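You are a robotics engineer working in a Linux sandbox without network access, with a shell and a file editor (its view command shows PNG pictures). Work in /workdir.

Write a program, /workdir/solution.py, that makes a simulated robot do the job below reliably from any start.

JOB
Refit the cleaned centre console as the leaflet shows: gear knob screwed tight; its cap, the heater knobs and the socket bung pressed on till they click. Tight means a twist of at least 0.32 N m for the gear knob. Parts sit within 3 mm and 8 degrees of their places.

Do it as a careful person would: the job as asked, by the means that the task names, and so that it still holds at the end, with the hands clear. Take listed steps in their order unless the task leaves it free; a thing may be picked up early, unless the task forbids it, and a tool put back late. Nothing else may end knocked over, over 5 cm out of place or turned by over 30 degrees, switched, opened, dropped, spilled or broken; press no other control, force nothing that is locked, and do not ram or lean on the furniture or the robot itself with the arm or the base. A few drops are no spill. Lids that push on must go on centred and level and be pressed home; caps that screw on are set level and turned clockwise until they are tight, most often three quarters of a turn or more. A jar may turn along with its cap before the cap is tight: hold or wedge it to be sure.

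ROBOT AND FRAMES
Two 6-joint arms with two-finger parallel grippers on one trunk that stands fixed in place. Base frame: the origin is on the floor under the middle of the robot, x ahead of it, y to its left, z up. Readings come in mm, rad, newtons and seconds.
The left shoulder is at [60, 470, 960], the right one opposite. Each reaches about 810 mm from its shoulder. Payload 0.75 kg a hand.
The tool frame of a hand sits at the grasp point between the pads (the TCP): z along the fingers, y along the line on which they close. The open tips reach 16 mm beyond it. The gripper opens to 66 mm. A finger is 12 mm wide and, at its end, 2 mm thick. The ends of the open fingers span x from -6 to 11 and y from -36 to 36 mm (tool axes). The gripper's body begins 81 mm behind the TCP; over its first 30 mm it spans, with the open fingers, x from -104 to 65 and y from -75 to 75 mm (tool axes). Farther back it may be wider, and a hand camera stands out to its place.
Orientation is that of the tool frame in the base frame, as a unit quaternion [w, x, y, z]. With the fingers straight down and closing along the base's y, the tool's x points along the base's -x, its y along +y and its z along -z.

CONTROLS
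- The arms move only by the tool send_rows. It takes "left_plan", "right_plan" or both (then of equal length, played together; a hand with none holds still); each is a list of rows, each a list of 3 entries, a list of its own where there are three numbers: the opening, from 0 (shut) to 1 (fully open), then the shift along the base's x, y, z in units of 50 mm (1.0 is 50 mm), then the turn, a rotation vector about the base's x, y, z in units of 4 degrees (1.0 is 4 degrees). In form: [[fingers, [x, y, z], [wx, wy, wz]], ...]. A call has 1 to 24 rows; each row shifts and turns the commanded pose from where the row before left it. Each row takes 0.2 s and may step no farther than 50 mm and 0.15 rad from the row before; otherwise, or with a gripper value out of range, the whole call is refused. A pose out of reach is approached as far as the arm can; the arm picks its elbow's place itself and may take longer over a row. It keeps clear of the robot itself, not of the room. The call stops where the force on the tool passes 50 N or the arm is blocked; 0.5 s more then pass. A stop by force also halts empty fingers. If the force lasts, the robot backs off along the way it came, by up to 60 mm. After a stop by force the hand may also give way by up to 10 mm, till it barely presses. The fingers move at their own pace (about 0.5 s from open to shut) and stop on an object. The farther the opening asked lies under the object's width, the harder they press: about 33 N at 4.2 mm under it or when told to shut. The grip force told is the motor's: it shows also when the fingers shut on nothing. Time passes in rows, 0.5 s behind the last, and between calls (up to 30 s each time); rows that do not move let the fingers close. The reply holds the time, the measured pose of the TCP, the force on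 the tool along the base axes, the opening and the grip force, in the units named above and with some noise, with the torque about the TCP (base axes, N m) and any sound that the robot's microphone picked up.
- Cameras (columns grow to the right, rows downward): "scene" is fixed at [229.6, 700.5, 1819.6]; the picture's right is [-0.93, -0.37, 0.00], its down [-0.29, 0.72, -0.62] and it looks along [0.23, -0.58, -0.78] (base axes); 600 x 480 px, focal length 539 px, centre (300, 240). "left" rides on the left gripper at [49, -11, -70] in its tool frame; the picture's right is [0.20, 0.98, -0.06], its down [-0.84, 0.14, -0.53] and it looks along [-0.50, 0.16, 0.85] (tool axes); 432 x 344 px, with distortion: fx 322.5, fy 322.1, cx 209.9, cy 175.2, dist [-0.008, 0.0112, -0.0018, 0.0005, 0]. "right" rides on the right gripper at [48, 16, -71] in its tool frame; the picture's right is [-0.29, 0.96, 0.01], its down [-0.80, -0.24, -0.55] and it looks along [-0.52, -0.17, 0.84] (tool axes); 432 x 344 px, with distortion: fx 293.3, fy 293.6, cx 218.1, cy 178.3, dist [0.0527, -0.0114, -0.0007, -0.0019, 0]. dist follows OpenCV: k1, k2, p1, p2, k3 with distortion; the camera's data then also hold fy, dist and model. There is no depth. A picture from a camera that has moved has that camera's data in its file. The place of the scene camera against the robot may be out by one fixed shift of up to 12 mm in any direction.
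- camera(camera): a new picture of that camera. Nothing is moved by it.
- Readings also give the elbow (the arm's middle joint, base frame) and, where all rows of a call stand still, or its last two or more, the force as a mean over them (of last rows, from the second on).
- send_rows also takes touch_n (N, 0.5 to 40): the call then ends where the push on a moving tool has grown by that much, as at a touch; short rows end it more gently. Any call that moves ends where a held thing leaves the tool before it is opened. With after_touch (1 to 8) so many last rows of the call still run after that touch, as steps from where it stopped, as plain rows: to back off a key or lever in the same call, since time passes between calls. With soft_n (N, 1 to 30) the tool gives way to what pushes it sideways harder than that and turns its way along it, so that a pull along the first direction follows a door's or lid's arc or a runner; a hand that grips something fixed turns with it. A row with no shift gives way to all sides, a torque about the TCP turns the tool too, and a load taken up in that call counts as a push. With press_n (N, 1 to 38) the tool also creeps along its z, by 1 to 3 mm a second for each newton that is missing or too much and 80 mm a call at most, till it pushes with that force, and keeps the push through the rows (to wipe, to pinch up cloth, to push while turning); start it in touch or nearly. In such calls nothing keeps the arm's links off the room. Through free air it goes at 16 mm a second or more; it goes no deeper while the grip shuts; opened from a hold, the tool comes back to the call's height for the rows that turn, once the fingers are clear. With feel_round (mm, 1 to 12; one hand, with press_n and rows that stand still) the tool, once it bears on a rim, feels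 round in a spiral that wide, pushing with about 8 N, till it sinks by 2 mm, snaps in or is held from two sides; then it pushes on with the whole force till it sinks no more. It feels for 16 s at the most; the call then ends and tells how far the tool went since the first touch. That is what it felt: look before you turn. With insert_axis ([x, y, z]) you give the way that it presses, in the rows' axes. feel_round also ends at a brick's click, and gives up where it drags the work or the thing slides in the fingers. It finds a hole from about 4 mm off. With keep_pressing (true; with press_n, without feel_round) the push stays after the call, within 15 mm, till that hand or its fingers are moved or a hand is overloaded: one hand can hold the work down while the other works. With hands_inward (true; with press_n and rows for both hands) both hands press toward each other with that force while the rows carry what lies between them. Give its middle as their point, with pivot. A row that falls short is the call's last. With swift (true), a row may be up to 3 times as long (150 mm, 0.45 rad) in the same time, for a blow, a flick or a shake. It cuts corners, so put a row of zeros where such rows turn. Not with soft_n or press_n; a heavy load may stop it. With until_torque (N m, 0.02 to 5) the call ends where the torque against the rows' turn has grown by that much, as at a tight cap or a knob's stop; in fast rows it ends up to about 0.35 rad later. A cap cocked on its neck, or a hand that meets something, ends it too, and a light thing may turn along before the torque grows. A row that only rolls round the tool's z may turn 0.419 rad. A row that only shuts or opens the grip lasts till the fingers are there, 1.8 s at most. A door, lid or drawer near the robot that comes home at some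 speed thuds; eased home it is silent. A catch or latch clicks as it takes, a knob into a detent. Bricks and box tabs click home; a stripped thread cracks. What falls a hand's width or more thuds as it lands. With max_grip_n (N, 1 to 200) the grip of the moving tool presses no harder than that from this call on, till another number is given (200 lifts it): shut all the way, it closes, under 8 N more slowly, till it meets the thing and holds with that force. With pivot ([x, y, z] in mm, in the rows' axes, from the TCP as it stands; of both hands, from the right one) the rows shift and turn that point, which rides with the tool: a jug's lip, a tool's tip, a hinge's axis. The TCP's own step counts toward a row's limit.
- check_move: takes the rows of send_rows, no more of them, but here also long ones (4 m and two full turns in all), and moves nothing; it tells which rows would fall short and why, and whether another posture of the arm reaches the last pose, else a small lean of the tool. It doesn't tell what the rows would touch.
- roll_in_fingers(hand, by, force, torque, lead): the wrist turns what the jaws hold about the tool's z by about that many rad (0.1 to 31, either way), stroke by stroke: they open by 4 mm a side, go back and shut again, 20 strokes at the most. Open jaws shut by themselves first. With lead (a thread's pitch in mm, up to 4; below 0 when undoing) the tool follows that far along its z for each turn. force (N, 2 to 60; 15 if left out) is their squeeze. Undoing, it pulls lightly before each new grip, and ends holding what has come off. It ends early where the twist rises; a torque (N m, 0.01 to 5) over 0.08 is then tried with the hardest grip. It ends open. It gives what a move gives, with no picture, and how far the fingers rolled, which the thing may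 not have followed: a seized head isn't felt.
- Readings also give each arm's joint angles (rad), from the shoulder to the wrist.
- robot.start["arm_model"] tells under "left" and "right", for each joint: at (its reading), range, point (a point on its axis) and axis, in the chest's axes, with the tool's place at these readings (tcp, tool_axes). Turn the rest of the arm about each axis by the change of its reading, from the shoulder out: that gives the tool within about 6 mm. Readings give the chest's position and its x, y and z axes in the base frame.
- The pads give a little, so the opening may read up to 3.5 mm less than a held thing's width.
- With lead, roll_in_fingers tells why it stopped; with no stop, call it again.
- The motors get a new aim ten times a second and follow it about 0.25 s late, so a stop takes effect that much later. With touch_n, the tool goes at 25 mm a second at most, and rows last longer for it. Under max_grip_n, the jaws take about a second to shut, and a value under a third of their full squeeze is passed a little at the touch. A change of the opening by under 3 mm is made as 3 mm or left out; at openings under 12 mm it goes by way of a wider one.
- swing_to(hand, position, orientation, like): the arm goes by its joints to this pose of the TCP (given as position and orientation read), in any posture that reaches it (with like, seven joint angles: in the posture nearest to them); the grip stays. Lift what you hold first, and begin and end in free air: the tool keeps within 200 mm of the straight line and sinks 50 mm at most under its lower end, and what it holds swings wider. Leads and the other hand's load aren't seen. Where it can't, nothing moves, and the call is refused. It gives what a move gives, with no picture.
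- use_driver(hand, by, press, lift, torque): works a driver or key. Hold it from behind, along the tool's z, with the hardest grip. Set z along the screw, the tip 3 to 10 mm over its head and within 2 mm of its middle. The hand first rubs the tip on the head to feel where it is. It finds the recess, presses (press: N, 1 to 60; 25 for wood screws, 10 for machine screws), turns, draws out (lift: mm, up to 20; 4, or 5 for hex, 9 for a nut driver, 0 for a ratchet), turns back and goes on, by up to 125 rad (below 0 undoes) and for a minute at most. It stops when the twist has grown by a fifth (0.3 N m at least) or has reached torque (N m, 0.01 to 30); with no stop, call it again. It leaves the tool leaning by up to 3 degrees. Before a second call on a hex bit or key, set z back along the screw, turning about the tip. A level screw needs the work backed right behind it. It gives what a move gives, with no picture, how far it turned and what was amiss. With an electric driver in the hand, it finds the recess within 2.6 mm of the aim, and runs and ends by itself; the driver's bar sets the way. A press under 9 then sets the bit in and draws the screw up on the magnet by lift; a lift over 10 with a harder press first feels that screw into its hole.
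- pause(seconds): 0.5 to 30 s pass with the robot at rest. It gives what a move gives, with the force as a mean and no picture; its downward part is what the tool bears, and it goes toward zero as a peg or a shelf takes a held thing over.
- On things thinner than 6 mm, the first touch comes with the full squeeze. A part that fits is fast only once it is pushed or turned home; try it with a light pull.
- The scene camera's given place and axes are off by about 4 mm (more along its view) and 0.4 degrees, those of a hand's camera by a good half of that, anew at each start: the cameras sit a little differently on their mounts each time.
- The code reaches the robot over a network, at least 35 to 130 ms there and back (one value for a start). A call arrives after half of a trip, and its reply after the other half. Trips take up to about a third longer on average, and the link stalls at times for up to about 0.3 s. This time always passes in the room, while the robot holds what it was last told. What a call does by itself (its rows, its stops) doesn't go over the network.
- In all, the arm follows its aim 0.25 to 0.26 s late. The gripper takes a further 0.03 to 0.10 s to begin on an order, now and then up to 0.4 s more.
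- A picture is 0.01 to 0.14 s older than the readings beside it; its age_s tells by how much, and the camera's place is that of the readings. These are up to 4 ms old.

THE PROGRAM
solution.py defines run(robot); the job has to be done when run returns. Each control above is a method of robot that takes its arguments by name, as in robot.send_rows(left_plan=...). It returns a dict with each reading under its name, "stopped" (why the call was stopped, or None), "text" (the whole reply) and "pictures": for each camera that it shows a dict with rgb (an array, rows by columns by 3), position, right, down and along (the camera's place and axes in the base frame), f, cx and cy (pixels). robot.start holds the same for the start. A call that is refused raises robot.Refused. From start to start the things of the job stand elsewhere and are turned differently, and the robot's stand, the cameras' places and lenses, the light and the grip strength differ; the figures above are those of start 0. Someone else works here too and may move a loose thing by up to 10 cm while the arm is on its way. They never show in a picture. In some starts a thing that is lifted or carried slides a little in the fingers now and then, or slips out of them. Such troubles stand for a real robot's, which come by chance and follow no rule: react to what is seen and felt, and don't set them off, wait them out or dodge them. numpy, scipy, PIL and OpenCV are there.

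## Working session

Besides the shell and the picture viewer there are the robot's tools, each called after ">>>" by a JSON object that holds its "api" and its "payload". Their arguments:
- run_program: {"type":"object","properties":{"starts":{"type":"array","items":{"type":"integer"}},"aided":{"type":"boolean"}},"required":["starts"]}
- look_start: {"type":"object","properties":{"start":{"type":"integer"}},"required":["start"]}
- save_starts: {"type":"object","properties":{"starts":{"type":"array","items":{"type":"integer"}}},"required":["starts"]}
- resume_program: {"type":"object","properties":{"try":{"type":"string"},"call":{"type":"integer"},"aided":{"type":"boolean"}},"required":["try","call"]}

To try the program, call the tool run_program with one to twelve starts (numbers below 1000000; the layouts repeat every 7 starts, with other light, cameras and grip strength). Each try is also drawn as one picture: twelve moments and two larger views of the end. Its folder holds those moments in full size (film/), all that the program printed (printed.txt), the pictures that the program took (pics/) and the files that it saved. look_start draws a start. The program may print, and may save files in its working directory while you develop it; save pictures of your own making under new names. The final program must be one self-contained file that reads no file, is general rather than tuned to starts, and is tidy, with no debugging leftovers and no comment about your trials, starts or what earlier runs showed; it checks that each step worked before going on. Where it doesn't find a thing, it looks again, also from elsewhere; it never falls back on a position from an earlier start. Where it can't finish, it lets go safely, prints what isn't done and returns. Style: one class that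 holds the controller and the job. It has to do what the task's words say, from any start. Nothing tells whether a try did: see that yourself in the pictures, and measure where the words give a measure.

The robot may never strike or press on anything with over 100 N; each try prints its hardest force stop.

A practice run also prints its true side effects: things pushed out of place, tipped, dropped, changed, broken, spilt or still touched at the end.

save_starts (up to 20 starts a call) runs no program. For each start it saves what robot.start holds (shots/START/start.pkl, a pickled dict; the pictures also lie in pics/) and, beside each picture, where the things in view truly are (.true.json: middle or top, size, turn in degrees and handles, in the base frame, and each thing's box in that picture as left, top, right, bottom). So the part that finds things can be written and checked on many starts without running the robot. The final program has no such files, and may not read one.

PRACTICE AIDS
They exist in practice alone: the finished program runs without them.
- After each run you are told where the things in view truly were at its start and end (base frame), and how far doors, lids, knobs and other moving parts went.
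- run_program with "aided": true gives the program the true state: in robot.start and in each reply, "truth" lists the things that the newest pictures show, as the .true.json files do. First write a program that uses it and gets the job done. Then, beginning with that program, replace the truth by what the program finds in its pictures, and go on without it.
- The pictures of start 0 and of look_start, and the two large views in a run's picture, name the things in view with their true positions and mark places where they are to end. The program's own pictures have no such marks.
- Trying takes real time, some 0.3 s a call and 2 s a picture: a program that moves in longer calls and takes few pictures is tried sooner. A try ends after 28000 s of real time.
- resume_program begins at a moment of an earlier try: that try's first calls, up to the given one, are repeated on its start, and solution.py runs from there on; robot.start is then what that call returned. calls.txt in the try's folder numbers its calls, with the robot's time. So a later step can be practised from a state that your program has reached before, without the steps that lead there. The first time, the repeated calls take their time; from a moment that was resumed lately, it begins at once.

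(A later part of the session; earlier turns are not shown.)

>>> {"api": "run_program", "payload": {"starts": [58,59,60,61,62,63,64,65,66,67,68,69], "aided": true}}

```text
start 58: the program ran to its end; ended at 1472 s after 1194 calls; force stops 0; side effects: none; picture: runs/034_start58/film.png
truly, at the start (base frame, mm): centre console middle [584.0, -61.0, 803.0], turned -88.0 degrees; red switch middle [415.0, 225.0, 755.0], turned -100.0 degrees; blue switch middle [364.0, 31.0, 755.0], turned -50.0 degrees; white switch middle [478.0, 332.0, 755.0], turned -52.0 degrees; orange switch middle [317.0, 90.0, 755.0], turned -109.0 degrees; yellow switch middle [420.0, 319.0, 755.0], turned -87.0 degrees; green switch middle [309.0, 242.0, 755.0], turned -79.0 degrees; cup liner middle [477.0, -387.0, 766.0], turned -85.0 degrees; cup liner middle [543.0, -533.0, 766.0], turned -80.0 degrees; coin holder middle [662.0, -495.0, 756.0], turned -74.0 degrees; gear gaiter middle [602.0, -405.0, 769.0], turned -73.0 degrees; gaiter collar middle [681.0, 296.0, 746.0], turned -103.0 degrees; gear knob middle [743.0, -304.0, 765.0], turned -68.0 degrees; knob cap middle [673.0, -346.0, 749.0], turned -90.0 degrees; heater knob middle [557.0, 239.0, 751.0], turned -44.0 degrees; heater knob middle [475.0, 240.0, 751.0], turned -80.0 degrees
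truly, at the end (base frame, mm): centre console middle [591.0, -61.0, 803.0], turned -89.0 degrees; white switch middle [632.0, 59.0, 787.0], turned -89.0 degrees; yellow switch middle [592.0, -105.0, 787.0], turned -89.0 degrees; green switch middle [636.0, -104.0, 787.0], turned -89.0 degrees; cup liner middle [553.0, -173.0, 776.0], turned -70.0 degrees; cup liner middle [634.0, -170.0, 776.0], turned 24.0 degrees; coin holder middle [596.0, -240.0, 786.0], turned -88.0 degrees; gear gaiter middle [590.0, -23.0, 811.0], turned -89.0 degrees; gaiter collar middle [590.0, -23.0, 844.0], turned -92.0 degrees; gear knob middle [590.0, -24.0, 874.0], turned -176.0 degrees
real 1786s

start 59: the program ran to its end; ended at 1740 s after 1247 calls; force stops 0; side effects: none; picture: runs/034_start59/film.png
truly, at the start (base frame, mm): centre console middle [522.0, -181.0, 791.0], turned -97.0 degrees; red switch middle [495.0, 214.0, 748.0], turned -105.0 degrees; blue switch middle [420.0, 96.0, 748.0], turned -105.0 degrees; green switch middle [418.0, 150.0, 748.0], turned -90.0 degrees; orange switch middle [513.0, 101.0, 748.0], turned -92.0 degrees; yellow switch middle [481.0, 318.0, 748.0], turned -94.0 degrees; white switch middle [617.0, 313.0, 748.0], turned -129.0 degrees; cup liner middle [369.0, -329.0, 758.0], turned -71.0 degrees; cup liner middle [361.0, -418.0, 758.0], turned -81.0 degrees; coin holder middle [512.0, -556.0, 749.0], turned -101.0 degrees; gear gaiter middle [470.0, -457.0, 761.0], turned -87.0 degrees; gaiter collar middle [740.0, 256.0, 740.0], turned -99.0 degrees; gear knob middle [625.0, -442.0, 757.0], turned -112.0 degrees; knob cap middle [726.0, -423.0, 742.0], turned -79.0 degrees; heater knob middle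 [550.0, 194.0, 745.0], turned -93.0 degrees; heater knob middle [550.0, 248.0, 745.0], turned -77.0 degrees
truly, at the end (base frame, mm): centre console middle [515.0, -182.0, 791.0], turned -97.0 degrees; red switch middle [488.0, -72.0, 777.0], turned -97.0 degrees; blue switch middle [527.0, -77.0, 777.0], turned -97.0 degrees; green switch middle [566.0, -81.0, 777.0], turned -97.0 degrees; orange switch middle [471.0, -217.0, 777.0], turned -97.0 degrees; yellow switch middle [510.0, -222.0, 777.0], turned -96.0 degrees; white switch middle [549.0, -227.0, 777.0], turned -97.0 degrees; cup liner middle [467.0, -277.0, 767.0], turned -71.0 degrees; cup liner middle [539.0, -285.0, 767.0], turned -66.0 degrees; coin holder middle [495.0, -342.0, 776.0], turned -96.0 degrees; gear gaiter middle [519.0, -149.0, 798.0], turned -97.0 degrees; gaiter collar middle [519.0, -149.0, 828.0], turned -99.0 degrees; gear knob middle [518.0, -149.0, 855.0], turned 153.0 degrees; knob cap middle [518.0, -149.0, 878.0], turned -35.0 degrees; heater knob middle [580.0, -30.0, 788.0], turned 176.0 degrees; heater knob middle [486.0, -18.0, 788.0], turned -167.0 degrees
real 1883s

start 60: the program ran to its end; ended at 1488 s after 1192 calls; force stops 0; side effects: none; picture: runs/034_start60/film.png
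truly, at the start (base frame, mm): centre console middle [521.0, -13.0, 800.0], turned -101.0 degrees; red switch middle [483.0, 301.0, 755.0], turned -80.0 degrees; blue switch middle [365.0, 231.0, 755.0], turned -118.0 degrees; green switch middle [384.0, 312.0, 755.0], turned -123.0 degrees; orange switch middle [415.0, 217.0, 755.0], turned -96.0 degrees; white switch middle [503.0, 344.0, 755.0], turned -81.0 degrees; yellow switch middle [414.0, 414.0, 755.0], turned -79.0 degrees; cup liner middle [493.0, -314.0, 766.0], turned -74.0 degrees; cup liner middle [506.0, -438.0, 766.0], turned -46.0 degrees; coin holder middle [619.0, -435.0, 756.0], turned -90.0 degrees; gear gaiter middle [587.0, -311.0, 769.0], turned -81.0 degrees; gaiter collar middle [647.0, 392.0, 747.0], turned -94.0 degrees; gear knob middle [686.0, -283.0, 765.0], turned -115.0 degrees; knob cap middle [675.0, -363.0, 750.0], turned -101.0 degrees; heater knob middle [678.0, 161.0, 752.0], turned -48.0 degrees; heater knob middle [586.0, 262.0, 752.0], turned -66.0 degrees
truly, at the end (base frame, mm): centre console middle [524.0, -12.0, 800.0], turned -101.0 degrees; red switch middle [504.0, 102.0, 785.0], turned -101.0 degrees; blue switch middle [544.0, 94.0, 785.0], turned -101.0 degrees; green switch middle [584.0, 86.0, 785.0], turned -101.0 degrees; orange switch middle [477.0, -45.0, 785.0], turned -100.0 degrees; white switch middle [516.0, -52.0, 785.0], turned -101.0 degrees; yellow switch middle [556.0, -60.0, 785.0], turned -101.0 degrees; cup liner middle [542.0, -119.0, 775.0], turned -59.0 degrees; cup liner middle [469.0, -106.0, 774.0], turned -15.0 degrees; coin holder middle [494.0, -173.0, 784.0], turned -101.0 degrees; gear gaiter middle [530.0, 21.0, 806.0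], turned -101.0 degrees; gaiter collar middle [530.0, 21.0, 837.0], turned -95.0 degrees; gear knob middle [531.0, 21.0, 864.0], turned 77.0 degrees; knob cap middle [531.0, 21.0, 889.0], turned -116.0 degrees; heater knob middle [603.0, 138.0, 796.0], turned -93.0 degrees; heater knob middle [507.0, 157.0, 796.0], turned -81.0 degrees
real 1792s

start 61: the program ran to its end; ended at 1628 s after 1255 calls; force stops 0; side effects: none; picture: runs/034_start61/film.png
truly, at the start (base frame, mm): centre console middle [497.0, -20.0, 805.0], turned -91.0 degrees; red switch middle [423.0, 317.0, 761.0], turned -93.0 degrees; blue switch middle [360.0, 195.0, 761.0], turned -85.0 degrees; green switch middle [377.0, 373.0, 761.0], turned -73.0 degrees; orange switch middle [449.0, 256.0, 761.0], turned -83.0 degrees; white switch middle [461.0, 412.0, 761.0], turned -102.0 degrees; yellow switch middle [384.0, 453.0, 761.0], turned -110.0 degrees; cup liner middle [435.0, -297.0, 771.0], turned -97.0 degrees; cup liner middle [437.0, -403.0, 771.0], turned -79.0 degrees; coin holder middle [589.0, -416.0, 762.0], turned -103.0 degrees; gear gaiter middle [558.0, -323.0, 774.0], turned -76.0 degrees; gaiter collar middle [618.0, 451.0, 753.0], turned -57.0 degrees; gear knob middle [665.0, -291.0, 770.0], turned -88.0 degrees; knob cap middle [733.0, -366.0, 755.0], turned -99.0 degrees; heater knob middle [541.0, 326.0, 758.0], turned -88.0 degrees; heater knob middle [541.0, 407.0, 758.0], turned -66.0 degrees
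truly, at the end (base frame, mm): centre console middle [498.0, -20.0, 805.0], turned -91.0 degrees; red switch middle [460.0, 89.0, 791.0], turned -91.0 degrees; blue switch middle [501.0, 89.0, 791.0], turned -91.0 degrees; green switch middle [541.0, 88.0, 791.0], turned -91.0 degrees; orange switch middle [457.0, -59.0, 791.0], turned -91.0 degrees; white switch middle [498.0, -60.0, 791.0], turned -91.0 degrees; yellow switch middle [538.0, -62.0, 791.0], turned -91.0 degrees; cup liner middle [459.0, -121.0, 780.0], turned -82.0 degrees; cup liner middle [532.0, -123.0, 781.0], turned -49.0 degrees; coin holder middle [496.0, -184.0, 790.0], turned -91.0 degrees; gear gaiter middle [499.0, 14.0, 812.0], turned -91.0 degrees; gaiter collar middle [499.0, 14.0, 843.0], turned -151.0 degrees; gear knob middle [499.0, 14.0, 870.0], turned -117.0 degrees; knob cap middle [503.0, 21.0, 901.0], turned 109.0 degrees; heater knob middle [550.0, 142.0, 802.0], turned -104.0 degrees; heater knob middle [453.0, 144.0, 802.0], turned -106.0 degrees
Stopped because no hand can take the knob cap where it lies. Not fitted: knob cap.
real 1812s

start 62: the program ran to its end; ended at 1192 s after 788 calls; force stops 0; side effects: none; picture: runs/034_start62/film.png
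truly, at the start (base frame, mm): centre console middle [533.0, -30.0, 785.0], turned -69.0 degrees; red switch middle [468.0, 206.0, 742.0], turned -73.0 degrees; blue switch middle [380.0, 196.0, 742.0], turned -72.0 degrees; green switch middle [403.0, 279.0, 742.0], turned -90.0 degrees; orange switch middle [320.0, 217.0, 742.0], turned -73.0 degrees; white switch middle [280.0, 336.0, 742.0], turned -113.0 degrees; yellow switch middle [332.0, 343.0, 742.0], turned -44.0 degrees; cup liner middle [410.0, -238.0, 753.0], turned -56.0 degrees; cup liner middle [479.0, -333.0, 753.0], turned -49.0 degrees; coin holder middle [572.0, -411.0, 743.0], turned -46.0 degrees; gear gaiter middle [572.0, -288.0, 755.0], turned -58.0 degrees; gaiter collar middle [668.0, 382.0, 735.0], turned -70.0 degrees; gear knob middle [675.0, -252.0, 752.0], turned -99.0 degrees; knob cap middle [744.0, -391.0, 737.0], turned -107.0 degrees; heater knob middle [523.0, 309.0, 740.0], turned -83.0 degrees; heater knob middle [570.0, 346.0, 740.0], turned -102.0 degrees
truly, at the end (base frame, mm): centre console middle [544.0, -19.0, 785.0], turned -64.0 degrees; red switch middle [464.0, 57.0, 771.0], turned -64.0 degrees; blue switch middle [499.0, 74.0, 771.0], turned -64.0 degrees; green switch middle [534.0, 91.0, 771.0], turned -64.0 degrees; orange switch middle [526.0, -72.0, 771.0], turned -64.0 degrees; white switch middle [561.0, -54.0, 771.0], turned -64.0 degrees; yellow switch middle [596.0, -37.0, 771.0], turned -64.0 degrees; cup liner middle [619.0, -92.0, 763.0], turned -133.0 degrees; cup liner middle [479.0, -333.0, 753.0], turned -49.0 degrees; coin holder middle [572.0, -411.0, 743.0], turned -46.0 degrees; gear gaiter middle [572.0, -288.0, 755.0], turned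 -58.0 degrees; gaiter collar middle [668.0, 382.0, 735.0], turned -70.0 degrees; gear knob middle [675.0, -252.0, 752.0], turned -99.0 degrees; knob cap middle [744.0, -391.0, 737.0], turned -107.0 degrees; heater knob middle [518.0, 142.0, 782.0], turned -94.0 degrees; heater knob middle [434.0, 101.0, 782.0], turned -112.0 degrees
Stopped because the cup liner was not found. Not fitted: cup liner, cup liner, coin holder, gaiter, collar, gear knob, knob cap.
real 1015s

start 63: the program ran to its end; ended at 1616 s after 1231 calls; force stops 0; side effects: none; picture: runs/034_start63/film.png
truly, at the start (base frame, mm): centre console middle [547.0, -69.0, 805.0], turned -80.0 degrees; red switch middle [545.0, 271.0, 755.0], turned -105.0 degrees; blue switch middle [446.0, 196.0, 755.0], turned -82.0 degrees; yellow switch middle [451.0, 373.0, 755.0], turned -102.0 degrees; orange switch middle [515.0, 212.0, 755.0], turned -132.0 degrees; green switch middle [519.0, 332.0, 755.0], turned -91.0 degrees; white switch middle [487.0, 259.0, 755.0], turned -85.0 degrees; cup liner middle [488.0, -359.0, 767.0], turned -78.0 degrees; cup liner middle [411.0, -478.0, 767.0], turned -82.0 degrees; coin holder middle [539.0, -497.0, 757.0], turned -74.0 degrees; gear gaiter middle [605.0, -371.0, 771.0], turned -100.0 degrees; gaiter collar middle [746.0, 319.0, 747.0], turned -89.0 degrees; gear knob middle [731.0, -341.0, 766.0], turned -93.0 degrees; knob cap middle [705.0, -502.0, 749.0], turned -100.0 degrees; heater knob middle [642.0, 216.0, 752.0], turned -97.0 degrees; heater knob middle [620.0, 314.0, 752.0], turned -83.0 degrees
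truly, at the end (base frame, mm): centre console middle [547.0, -69.0, 805.0], turned -80.0 degrees; red switch middle [482.0, 41.0, 789.0], turned -80.0 degrees; blue switch middle [527.0, 49.0, 789.0], turned -80.0 degrees; yellow switch middle [571.0, 57.0, 789.0], turned -80.0 degrees; orange switch middle [511.0, -122.0, 789.0], turned -80.0 degrees; green switch middle [555.0, -114.0, 789.0], turned -80.0 degrees; white switch middle [600.0, -106.0, 789.0], turned -80.0 degrees; cup liner middle [526.0, -188.0, 777.0], turned -62.0 degrees; cup liner middle [607.0, -173.0, 777.0], turned 9.0 degrees; coin holder middle [579.0, -250.0, 788.0], turned -80.0 degrees; gear gaiter middle [541.0, -32.0, 813.0], turned -80.0 degrees; gaiter collar middle [541.0, -33.0, 847.0], turned -119.0 degrees; gear knob middle [541.0, -32.0, 877.0], turned -177.0 degrees; knob cap middle [541.0, -32.0, 904.0], turned -36.0 degrees; heater knob middle [569.0, 118.0, 801.0], turned -111.0 degrees; heater knob middle [463.0, 100.0, 801.0], turned -113.0 degrees
real 1888s

start 64: the program ran to its end; ended at 1408 s after 1052 calls; force stops 0; side effects: none; picture: runs/034_start64/film.png
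truly, at the start (base frame, mm): centre console middle [504.0, -127.0, 789.0], turned -76.0 degrees; red switch middle [351.0, 226.0, 743.0], turned -100.0 degrees; blue switch middle [277.0, 12.0, 743.0], turned -88.0 degrees; yellow switch middle [360.0, 342.0, 743.0], turned -91.0 degrees; orange switch middle [253.0, 59.0, 743.0], turned -126.0 degrees; green switch middle [316.0, 84.0, 743.0], turned -124.0 degrees; white switch middle [307.0, 281.0, 743.0], turned -97.0 degrees; cup liner middle [373.0, -375.0, 754.0], turned -84.0 degrees; cup liner middle [423.0, -473.0, 754.0], turned -51.0 degrees; coin holder middle [608.0, -531.0, 744.0], turned -64.0 degrees; gear gaiter middle [548.0, -406.0, 757.0], turned -70.0 degrees; gaiter collar middle [599.0, 325.0, 735.0], turned -51.0 degrees; gear knob middle [723.0, -258.0, 753.0], turned -103.0 degrees; knob cap middle [722.0, -393.0, 738.0], turned -93.0 degrees; heater knob middle [429.0, 133.0, 740.0], turned -87.0 degrees; heater knob middle [446.0, 207.0, 740.0], turned -114.0 degrees
truly, at the end (base frame, mm): centre console middle [504.0, -127.0, 789.0], turned -76.0 degrees; red switch middle [439.0, -30.0, 774.0], turned -76.0 degrees; blue switch middle [479.0, -20.0, 774.0], turned -76.0 degrees; orange switch middle [474.0, -177.0, 774.0], turned -76.0 degrees; green switch middle [514.0, -168.0, 774.0], turned -76.0 degrees; white switch middle [554.0, -158.0, 774.0], turned -76.0 degrees; cup liner middle [564.0, -219.0, 763.0], turned -84.0 degrees; cup liner middle [492.0, -236.0, 763.0], turned -21.0 degrees; coin holder middle [544.0, -290.0, 773.0], turned -76.0 degrees; gear gaiter middle [496.0, -93.0, 795.0], turned -76.0 degrees; gaiter collar middle [496.0, -94.0, 827.0], turned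 -4.0 degrees; gear knob middle [496.0, -94.0, 854.0], turned 41.0 degrees; knob cap middle [496.0, -94.0, 879.0], turned -64.0 degrees; heater knob middle [513.0, 45.0, 785.0], turned -110.0 degrees; heater knob middle [418.0, 22.0, 785.0], turned -117.0 degrees; socket bung middle [465.0, 33.0, 774.0], turned -65.0 degrees
real 1644s

start 65: the program ran to its end; ended at 1485 s after 1161 calls; force stops 0; side effects: none; picture: runs/034_start65/film.png
truly, at the start (base frame, mm): centre console middle [585.0, -60.0, 803.0], turned -88.0 degrees; red switch middle [415.0, 225.0, 755.0], turned -99.0 degrees; blue switch middle [363.0, 32.0, 755.0], turned -50.0 degrees; white switch middle [478.0, 332.0, 755.0], turned -52.0 degrees; orange switch middle [317.0, 90.0, 755.0], turned -109.0 degrees; yellow switch middle [420.0, 319.0, 755.0], turned -87.0 degrees; green switch middle [308.0, 242.0, 755.0], turned -79.0 degrees; cup liner middle [477.0, -387.0, 766.0], turned -85.0 degrees; cup liner middle [543.0, -533.0, 766.0], turned -80.0 degrees; coin holder middle [662.0, -494.0, 756.0], turned -74.0 degrees; gear gaiter middle [602.0, -405.0, 769.0], turned -73.0 degrees; gaiter collar middle [681.0, 296.0, 746.0], turned -103.0 degrees; gear knob middle [743.0, -303.0, 765.0], turned -68.0 degrees; knob cap middle [673.0, -346.0, 749.0], turned -90.0 degrees; heater knob middle [556.0, 239.0, 751.0], turned -44.0 degrees; heater knob middle [474.0, 240.0, 751.0], turned -80.0 degrees
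truly, at the end (base frame, mm): centre console middle [585.0, -61.0, 803.0], turned -88.0 degrees; red switch middle [537.0, 55.0, 787.0], turned -88.0 degrees; blue switch middle [581.0, 57.0, 787.0], turned -88.0 degrees; white switch middle [625.0, 59.0, 787.0], turned -88.0 degrees; orange switch middle [543.0, -107.0, 787.0], turned -88.0 degrees; yellow switch middle [587.0, -105.0, 787.0], turned -88.0 degrees; green switch middle [631.0, -104.0, 787.0], turned -88.0 degrees; cup liner middle [629.0, -171.0, 776.0], turned 5.0 degrees; cup liner middle [549.0, -174.0, 776.0], turned -36.0 degrees; coin holder middle [592.0, -240.0, 786.0], turned -88.0 degrees; gear gaiter middle [584.0, -24.0, 811.0], turned -88.0 degrees; gaiter collar middle [584.0, -24.0, 844.0], turned -89.0 degrees; gear knob middle [584.0, -24.0, 874.0], turned 156.0 degrees; knob cap middle [584.0, -24.0, 901.0], turned -106.0 degrees; heater knob middle [632.0, 118.0, 799.0], turned 15.0 degrees; heater knob middle [526.0, 115.0, 799.0], turned -95.0 degrees
real 1731s

start 66: the program ran to its end; ended at 1603 s after 1206 calls; force stops 0; side effects: none; picture: runs/034_start66/film.png
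truly, at the start (base frame, mm): centre console middle [522.0, -181.0, 791.0], turned -97.0 degrees; red switch middle [495.0, 214.0, 748.0], turned -105.0 degrees; blue switch middle [420.0, 96.0, 748.0], turned -105.0 degrees; green switch middle [418.0, 150.0, 748.0], turned -90.0 degrees; orange switch middle [513.0, 100.0, 748.0], turned -92.0 degrees; yellow switch middle [481.0, 318.0, 748.0], turned -94.0 degrees; white switch middle [617.0, 313.0, 748.0], turned -129.0 degrees; cup liner middle [369.0, -329.0, 758.0], turned -71.0 degrees; cup liner middle [361.0, -419.0, 758.0], turned -81.0 degrees; coin holder middle [512.0, -556.0, 749.0], turned -101.0 degrees; gear gaiter middle [470.0, -457.0, 761.0], turned -87.0 degrees; gaiter collar middle [740.0, 256.0, 740.0], turned -99.0 degrees; gear knob middle [625.0, -442.0, 757.0], turned -112.0 degrees; knob cap middle [726.0, -423.0, 742.0], turned -79.0 degrees; heater knob middle [550.0, 194.0, 745.0], turned -93.0 degrees; heater knob middle [550.0, 248.0, 745.0], turned -77.0 degrees
truly, at the end (base frame, mm): centre console middle [519.0, -180.0, 791.0], turned -97.0 degrees; red switch middle [494.0, -69.0, 777.0], turned -97.0 degrees; blue switch middle [533.0, -74.0, 777.0], turned -98.0 degrees; green switch middle [572.0, -80.0, 777.0], turned -97.0 degrees; orange switch middle [475.0, -214.0, 777.0], turned -97.0 degrees; yellow switch middle [514.0, -219.0, 777.0], turned -97.0 degrees; white switch middle [553.0, -224.0, 777.0], turned -97.0 degrees; cup liner middle [471.0, -274.0, 767.0], turned -71.0 degrees; cup liner middle [542.0, -283.0, 767.0], turned -67.0 degrees; coin holder middle [499.0, -339.0, 776.0], turned -97.0 degrees; gear gaiter middle [524.0, -147.0, 798.0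], turned -98.0 degrees; gaiter collar middle [524.0, -147.0, 828.0], turned -100.0 degrees; gear knob middle [523.0, -147.0, 855.0], turned 147.0 degrees; knob cap middle [523.0, -147.0, 878.0], turned -46.0 degrees; heater knob middle [587.0, -28.0, 788.0], turned 176.0 degrees; heater knob middle [493.0, -16.0, 788.0], turned -161.0 degrees
real 1716s

start 67: the program ran to its end; ended at 1572 s after 1230 calls; force stops 0; side effects: none; picture: runs/034_start67/film.png
truly, at the start (base frame, mm): centre console middle [521.0, -13.0, 800.0], turned -101.0 degrees; red switch middle [483.0, 301.0, 755.0], turned -80.0 degrees; blue switch middle [365.0, 231.0, 755.0], turned -118.0 degrees; green switch middle [384.0, 312.0, 755.0], turned -123.0 degrees; orange switch middle [415.0, 217.0, 755.0], turned -96.0 degrees; white switch middle [503.0, 344.0, 755.0], turned -81.0 degrees; yellow switch middle [414.0, 414.0, 755.0], turned -79.0 degrees; cup liner middle [493.0, -314.0, 766.0], turned -74.0 degrees; cup liner middle [506.0, -438.0, 766.0], turned -46.0 degrees; coin holder middle [619.0, -435.0, 756.0], turned -90.0 degrees; gear gaiter middle [587.0, -311.0, 769.0], turned -81.0 degrees; gaiter collar middle [647.0, 392.0, 747.0], turned -94.0 degrees; gear knob middle [686.0, -283.0, 765.0], turned -115.0 degrees; knob cap middle [675.0, -363.0, 750.0], turned -101.0 degrees; heater knob middle [678.0, 161.0, 752.0], turned -48.0 degrees; heater knob middle [586.0, 262.0, 752.0], turned -66.0 degrees
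truly, at the end (base frame, mm): centre console middle [524.0, -14.0, 800.0], turned -101.0 degrees; red switch middle [505.0, 100.0, 785.0], turned -101.0 degrees; blue switch middle [545.0, 93.0, 785.0], turned -101.0 degrees; green switch middle [584.0, 85.0, 785.0], turned -101.0 degrees; orange switch middle [476.0, -46.0, 785.0], turned -101.0 degrees; white switch middle [516.0, -53.0, 785.0], turned -101.0 degrees; yellow switch middle [556.0, -61.0, 785.0], turned -101.0 degrees; cup liner middle [468.0, -106.0, 775.0], turned -61.0 degrees; cup liner middle [540.0, -120.0, 774.0], turned -16.0 degrees; coin holder middle [493.0, -174.0, 784.0], turned -101.0 degrees; gear gaiter middle [531.0, 20.0, 806.0], turned -101.0 degrees; gaiter collar middle [531.0, 20.0, 837.0], turned -80.0 degrees; gear knob middle [530.0, 20.0, 864.0], turned 77.0 degrees; knob cap middle [530.0, 20.0, 889.0], turned -117.0 degrees; heater knob middle [508.0, 155.0, 796.0], turned -16.0 degrees; heater knob middle [603.0, 137.0, 796.0], turned -52.0 degrees
real 1876s

start 68: the program ran to its end; ended at 1396 s after 1089 calls; force stops 0; side effects: none; picture: runs/034_start68/film.png
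truly, at the start (base frame, mm): centre console middle [497.0, -20.0, 805.0], turned -91.0 degrees; red switch middle [423.0, 317.0, 761.0], turned -93.0 degrees; blue switch middle [360.0, 195.0, 761.0], turned -85.0 degrees; green switch middle [377.0, 373.0, 761.0], turned -73.0 degrees; orange switch middle [449.0, 256.0, 761.0], turned -83.0 degrees; white switch middle [461.0, 412.0, 761.0], turned -102.0 degrees; yellow switch middle [384.0, 453.0, 761.0], turned -110.0 degrees; cup liner middle [435.0, -297.0, 771.0], turned -97.0 degrees; cup liner middle [437.0, -403.0, 771.0], turned -79.0 degrees; coin holder middle [589.0, -416.0, 762.0], turned -103.0 degrees; gear gaiter middle [558.0, -323.0, 774.0], turned -76.0 degrees; gaiter collar middle [618.0, 451.0, 753.0], turned -57.0 degrees; gear knob middle [665.0, -291.0, 770.0], turned -88.0 degrees; knob cap middle [733.0, -366.0, 755.0], turned -99.0 degrees; heater knob middle [541.0, 326.0, 758.0], turned -88.0 degrees; heater knob middle [541.0, 407.0, 758.0], turned -66.0 degrees
truly, at the end (base frame, mm): centre console middle [496.0, -21.0, 805.0], turned -91.0 degrees; red switch middle [457.0, 88.0, 791.0], turned -91.0 degrees; blue switch middle [498.0, 87.0, 791.0], turned -91.0 degrees; green switch middle [539.0, 87.0, 791.0], turned -91.0 degrees; orange switch middle [455.0, -61.0, 791.0], turned -91.0 degrees; white switch middle [495.0, -62.0, 791.0], turned -91.0 degrees; yellow switch middle [536.0, -62.0, 791.0], turned -91.0 degrees; cup liner middle [457.0, -122.0, 780.0], turned -82.0 degrees; cup liner middle [530.0, -124.0, 780.0], turned -49.0 degrees; coin holder middle [494.0, -185.0, 790.0], turned -91.0 degrees; gear gaiter middle [497.0, 13.0, 812.0], turned -91.0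 degrees; gaiter collar middle [497.0, 13.0, 843.0], turned -149.0 degrees; gear knob middle [496.0, 13.0, 870.0], turned -125.0 degrees; knob cap middle [496.0, 13.0, 895.0], turned -53.0 degrees; heater knob middle [547.0, 141.0, 802.0], turned -104.0 degrees; heater knob middle [450.0, 143.0, 802.0], turned -96.0 degrees
real 1581s

start 69: the program ran to its end; ended at 1566 s after 1242 calls; force stops 0; side effects: none; picture: runs/034_start69/film.png
truly, at the start (base frame, mm): centre console middle [533.0, -30.0, 785.0], turned -69.0 degrees; red switch middle [468.0, 206.0, 742.0], turned -73.0 degrees; blue switch middle [380.0, 196.0, 742.0], turned -72.0 degrees; green switch middle [403.0, 279.0, 742.0], turned -90.0 degrees; orange switch middle [320.0, 217.0, 742.0], turned -73.0 degrees; white switch middle [280.0, 336.0, 742.0], turned -113.0 degrees; yellow switch middle [332.0, 343.0, 742.0], turned -44.0 degrees; cup liner middle [410.0, -238.0, 753.0], turned -56.0 degrees; cup liner middle [479.0, -333.0, 753.0], turned -49.0 degrees; coin holder middle [572.0, -411.0, 743.0], turned -46.0 degrees; gear gaiter middle [572.0, -288.0, 755.0], turned -58.0 degrees; gaiter collar middle [668.0, 382.0, 735.0], turned -70.0 degrees; gear knob middle [675.0, -252.0, 752.0], turned -99.0 degrees; knob cap middle [744.0, -391.0, 737.0], turned -107.0 degrees; heater knob middle [523.0, 309.0, 740.0], turned -83.0 degrees; heater knob middle [570.0, 346.0, 740.0], turned -102.0 degrees
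truly, at the end (base frame, mm): centre console middle [494.0, -16.0, 785.0], turned -79.0 degrees; red switch middle [434.0, 78.0, 771.0], turned -79.0 degrees; blue switch middle [473.0, 86.0, 771.0], turned -79.0 degrees; green switch middle [511.0, 94.0, 771.0], turned -79.0 degrees; orange switch middle [463.0, -62.0, 771.0], turned -79.0 degrees; white switch middle [501.0, -54.0, 771.0], turned -79.0 degrees; yellow switch middle [539.0, -47.0, 771.0], turned -79.0 degrees; cup liner middle [547.0, -106.0, 762.0], turned -113.0 degrees; cup liner middle [478.0, -119.0, 761.0], turned -30.0 degrees; coin holder middle [525.0, -171.0, 770.0], turned -79.0 degrees; gear gaiter middle [487.0, 16.0, 792.0], turned -79.0 degrees; gaiter collar middle [487.0, 15.0, 822.0], turned -112.0 degrees; gear knob middle [487.0, 16.0, 848.0], turned 91.0 degrees; knob cap middle [487.0, 16.0, 871.0], turned -57.0 degrees; heater knob middle [509.0, 146.0, 782.0], turned -108.0 degrees; heater knob middle [417.0, 128.0, 782.0], turned -126.0 degrees
real 1812s
```

```bash
cd /workdir && ls && wc -l src/* && python dev/sm.py $(cd runs; ls -d 034_*) 2>&1 | cut -c1-220 | head -150
```

```text
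dev
pics
runs
shots
solution.py
src
start0
tmp
   121 src/a_math.py
   158 src/b_shapes.py
   258 src/c_vision.py
   146 src/d_things.py
   141 src/e_arm.py
   240 src/k_control.py
   175 src/l_look.py
   109 src/m_plan.py
   225 src/n_survey.py
   348 src/o_work.py
  1921 total
== 034_start58
white switch 80: L46/5.4 m87 h91 h93~4 creep!101 s10 s1 i0.2(99)
heater knob 465: L8/0.9 m96 h97~2 h93 s0 snap P13 i-0.2(96)
gaiter 638: R36/2.7 m84 h74~4 h68 s2 P34 i0.4(74)
collar 687: L44/5.9 m86 h87~3 h81~2 creep!712 s32 s27 h81 s27 s-1 i0.5(75)
gear knob 751: R36/2.9 m87 h84 h74 s4 h75 s-1 screw789 .................................. c2 i-0.2(80)
knob cap 1155: R36/5.3 m86 h74 h66 s2 snap P22 i0.7(93)
== 034_start59
collar 833: L40/5.5(rest) m93 h73 h77 s-0 R8/2.1 m93 h91 h84 s23 s9 s0 i0.3(69)
gear knob 911: R8/0.2 m84 h82 h78 s-1 screw937 .................... i-0.0(75)
== 034_start60
socket bung 360: L50/5.3(rest) m79 h69~5 h47 s-1 L8/1.0 m85 h87 h89 s14 s4 snap P17 i0.2(94)
gaiter 670: R36/2.7 m89 h87 h87 s4 h81 creep!716 s4 s-1 i-0.5(85)
gear knob 768: R36/2.3 m87 h81 h82 s-1 screw797 .............................. c2 i-0.8(87)
knob cap 1135: R32/4.7 m74 h80~3 h77 s4 h72 s1 snap P14 i0.4(96)
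== 034_start61
socket bung 399: L16/1.4 m85 h81 h90 s13 s5 P39 i2.1(94) s7 snap P42 i-0.3(94)
cup liner 570: R4/1.7 m96 h87 h78 s28 P33 i1.4(95)
collar 762: L20/3.0 m98 h93 h88 s-1 i0.6(63)
gear knob 798: R24/1.4 m91 h92 h93 s-3 screw830 ..................... i0.1(82)
knob cap 1099: R28/3.2 m79 h39!1111 R28/3.3 m33!1117 SEARCH1117 R36/5.4 m80 h79 h73 s7 <1147 7 (right): the held thing left the tool; the commanded None> iinf(60)@1151/t25 L24/2.6 m46!1156/t25 SEARCH1156 R54/6.8(rest) m8
== 034_start62
cup liner 542: R20/3.1 m94 h91 h89 s30 P36 c! c! c25 iinf(00)@604 SEARCH604
== 034_start63
yellow switch 77: L32/3.2 m97 h96 h97 creep!100 s13 s0 i-0.0(98)
orange switch 346: L4/0.3(rest) m07!349 SEARCH349 L4/0.4(rest) m87 h97 h97 s0 R8/1.2 m98 h97 h91 s13 s0 i0.2(99)
cup liner 635: R0/1.2 m92 h83 h69 s35 s0 i0.1(93)
gear knob 796: R32/1.9 m92 h77 h77 s0 screw823 ............................. i0.1(77)
knob cap 1181: R28/3.1 m95 h84 h82~2 s5 snap P26 i0.7(90)
== 034_start64
heater knob 356: L12/1.4 m96 h97 h96 s10 s1 P42 i1.1(95) s4 snap P30 i0.3(95)
heater knob 428: L4/1.0 m94 h96 h86 s1 P38 i1.0(94) s4 snap P27 i-0.1(94)
gear knob 710: R40/3.3 m90 h73~2 h78 s-1 screw736 ..................... i-0.0(86)
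== 034_start65
white switch 81: L44/5.4 m88 h93 h84 c! creep!107 s2 P35 i-0.1(99)
blue switch 137: L32/3.3 m87 h96 h86 s16 h89 s12 s0 i0.1(97)
green switch 227: L0/0.3(rest) m81 h94 h98 s-1 R32/3.1 m85 h96~2 h82 s13 s1 i0.4(94)
heater knob 447: L24/2.8 m93 h68 h93 s11 s1 snap P17 i0.4(95)
collar 677: L44/5.8 m84 h83~2 h75 s25 s-0 i-0.0(74)
gear knob 721: R36/2.8 m89 h89 h90 s3 s0 screw750 ................................ i0.2(75)
knob cap 1106: R32/5.2 m89 h83 h68~4 s4 h72 snap s0 P11 i0.7(91)
== 034_start66
heater knob 605: L20/2.2 m93 h93 h89 s11 h84 s10 snap s1 P9 i0.5(97)
cup liner 712: R0/1.3 m83 h91 h69 creep!734 s0 i0.2(91)
collar 815: L40/5.4(rest) m96 h81 h89 s-1 R8/2.2 m95 h90 h94 s-0 i0.4(64)
gear knob 885: R8/0.2 m83 h83 h45 s-1 screw908 .................... i-0.2(77)
knob cap 1166: R28/3.1 m90 h73 h76~3 s2 snap P25 i0.6(81)
== 034_start67
yellow switch 184: L0/0.2(rest) m87 h94 h96 s0 R28/2.5 m95 h96 h94 s13 h83 s1 i0.9(99)
socket bung 381: L50/5.3(rest) m81 h28 h68 s-0 L8/1.0 m82 h80 h86 s14 s11 snap P22 i-0.2(93)
heater knob 462: aside heater knob m83 h89 h69 s-0 L20/1.7 m79 h82 h90 s11 s2 snap P26 i0.2(94)
heater knob 539: L4/0.8 m76 h72~2 h88 s1 snap P31 i0.2(88)
collar 761: L24/3.2 m95 h90 h83 c3 s23 h86 s0 i0.1(69)
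gear knob 814: R36/2.3 m84 h77 h74~3/t4 s-2 screw837 ................................ i-0.1(82)
knob cap 1189: R32/4.8 m81 h78 h69 s0 snap P20 i0.4(91)
== 034_start68
yellow switch 189: L0/0.3(rest) m93 h99 h99 creep!216 s1 R20/1.9 m89 h99 h93 s-0 i0.6(97)
gear knob 750: R24/1.4 m89 h85 h89 s2 screw779 ................... i0.8(87)
knob cap 1042: R28/3.5 m88 h90~3 h82 s4 snap P26 i0.8(94)
== 034_start69
yellow switch 185: L0/0.3(rest) m93 h98 h96~3 s1 R28/2.6 m94 h95 h98 creep!241 s11 s1 i0.8(99)
white switch 257: L0/0.6(rest) m90 h98 h96 s0 R16/1.7 m95 h95 h94 s0 c4 i0.7(100)
heater knob 486: L0/0.8 m94 h96 h97 s1 P40 i0.7(93) s4 snap P31 i-0.2(92)
cup liner 552: R24/3.2 m92 h88 h83 s31 h86~2 c! c54 s35 h86 c! c6 s35 s32 putback621 s2 R8/2.2 m59 h87~5 h74 creep!660 s31 P44 i0.8(92)
gear knob 860: R24/1.2 m87 h79 h83 s-0 screw887 ........................... i0.0(87)
```

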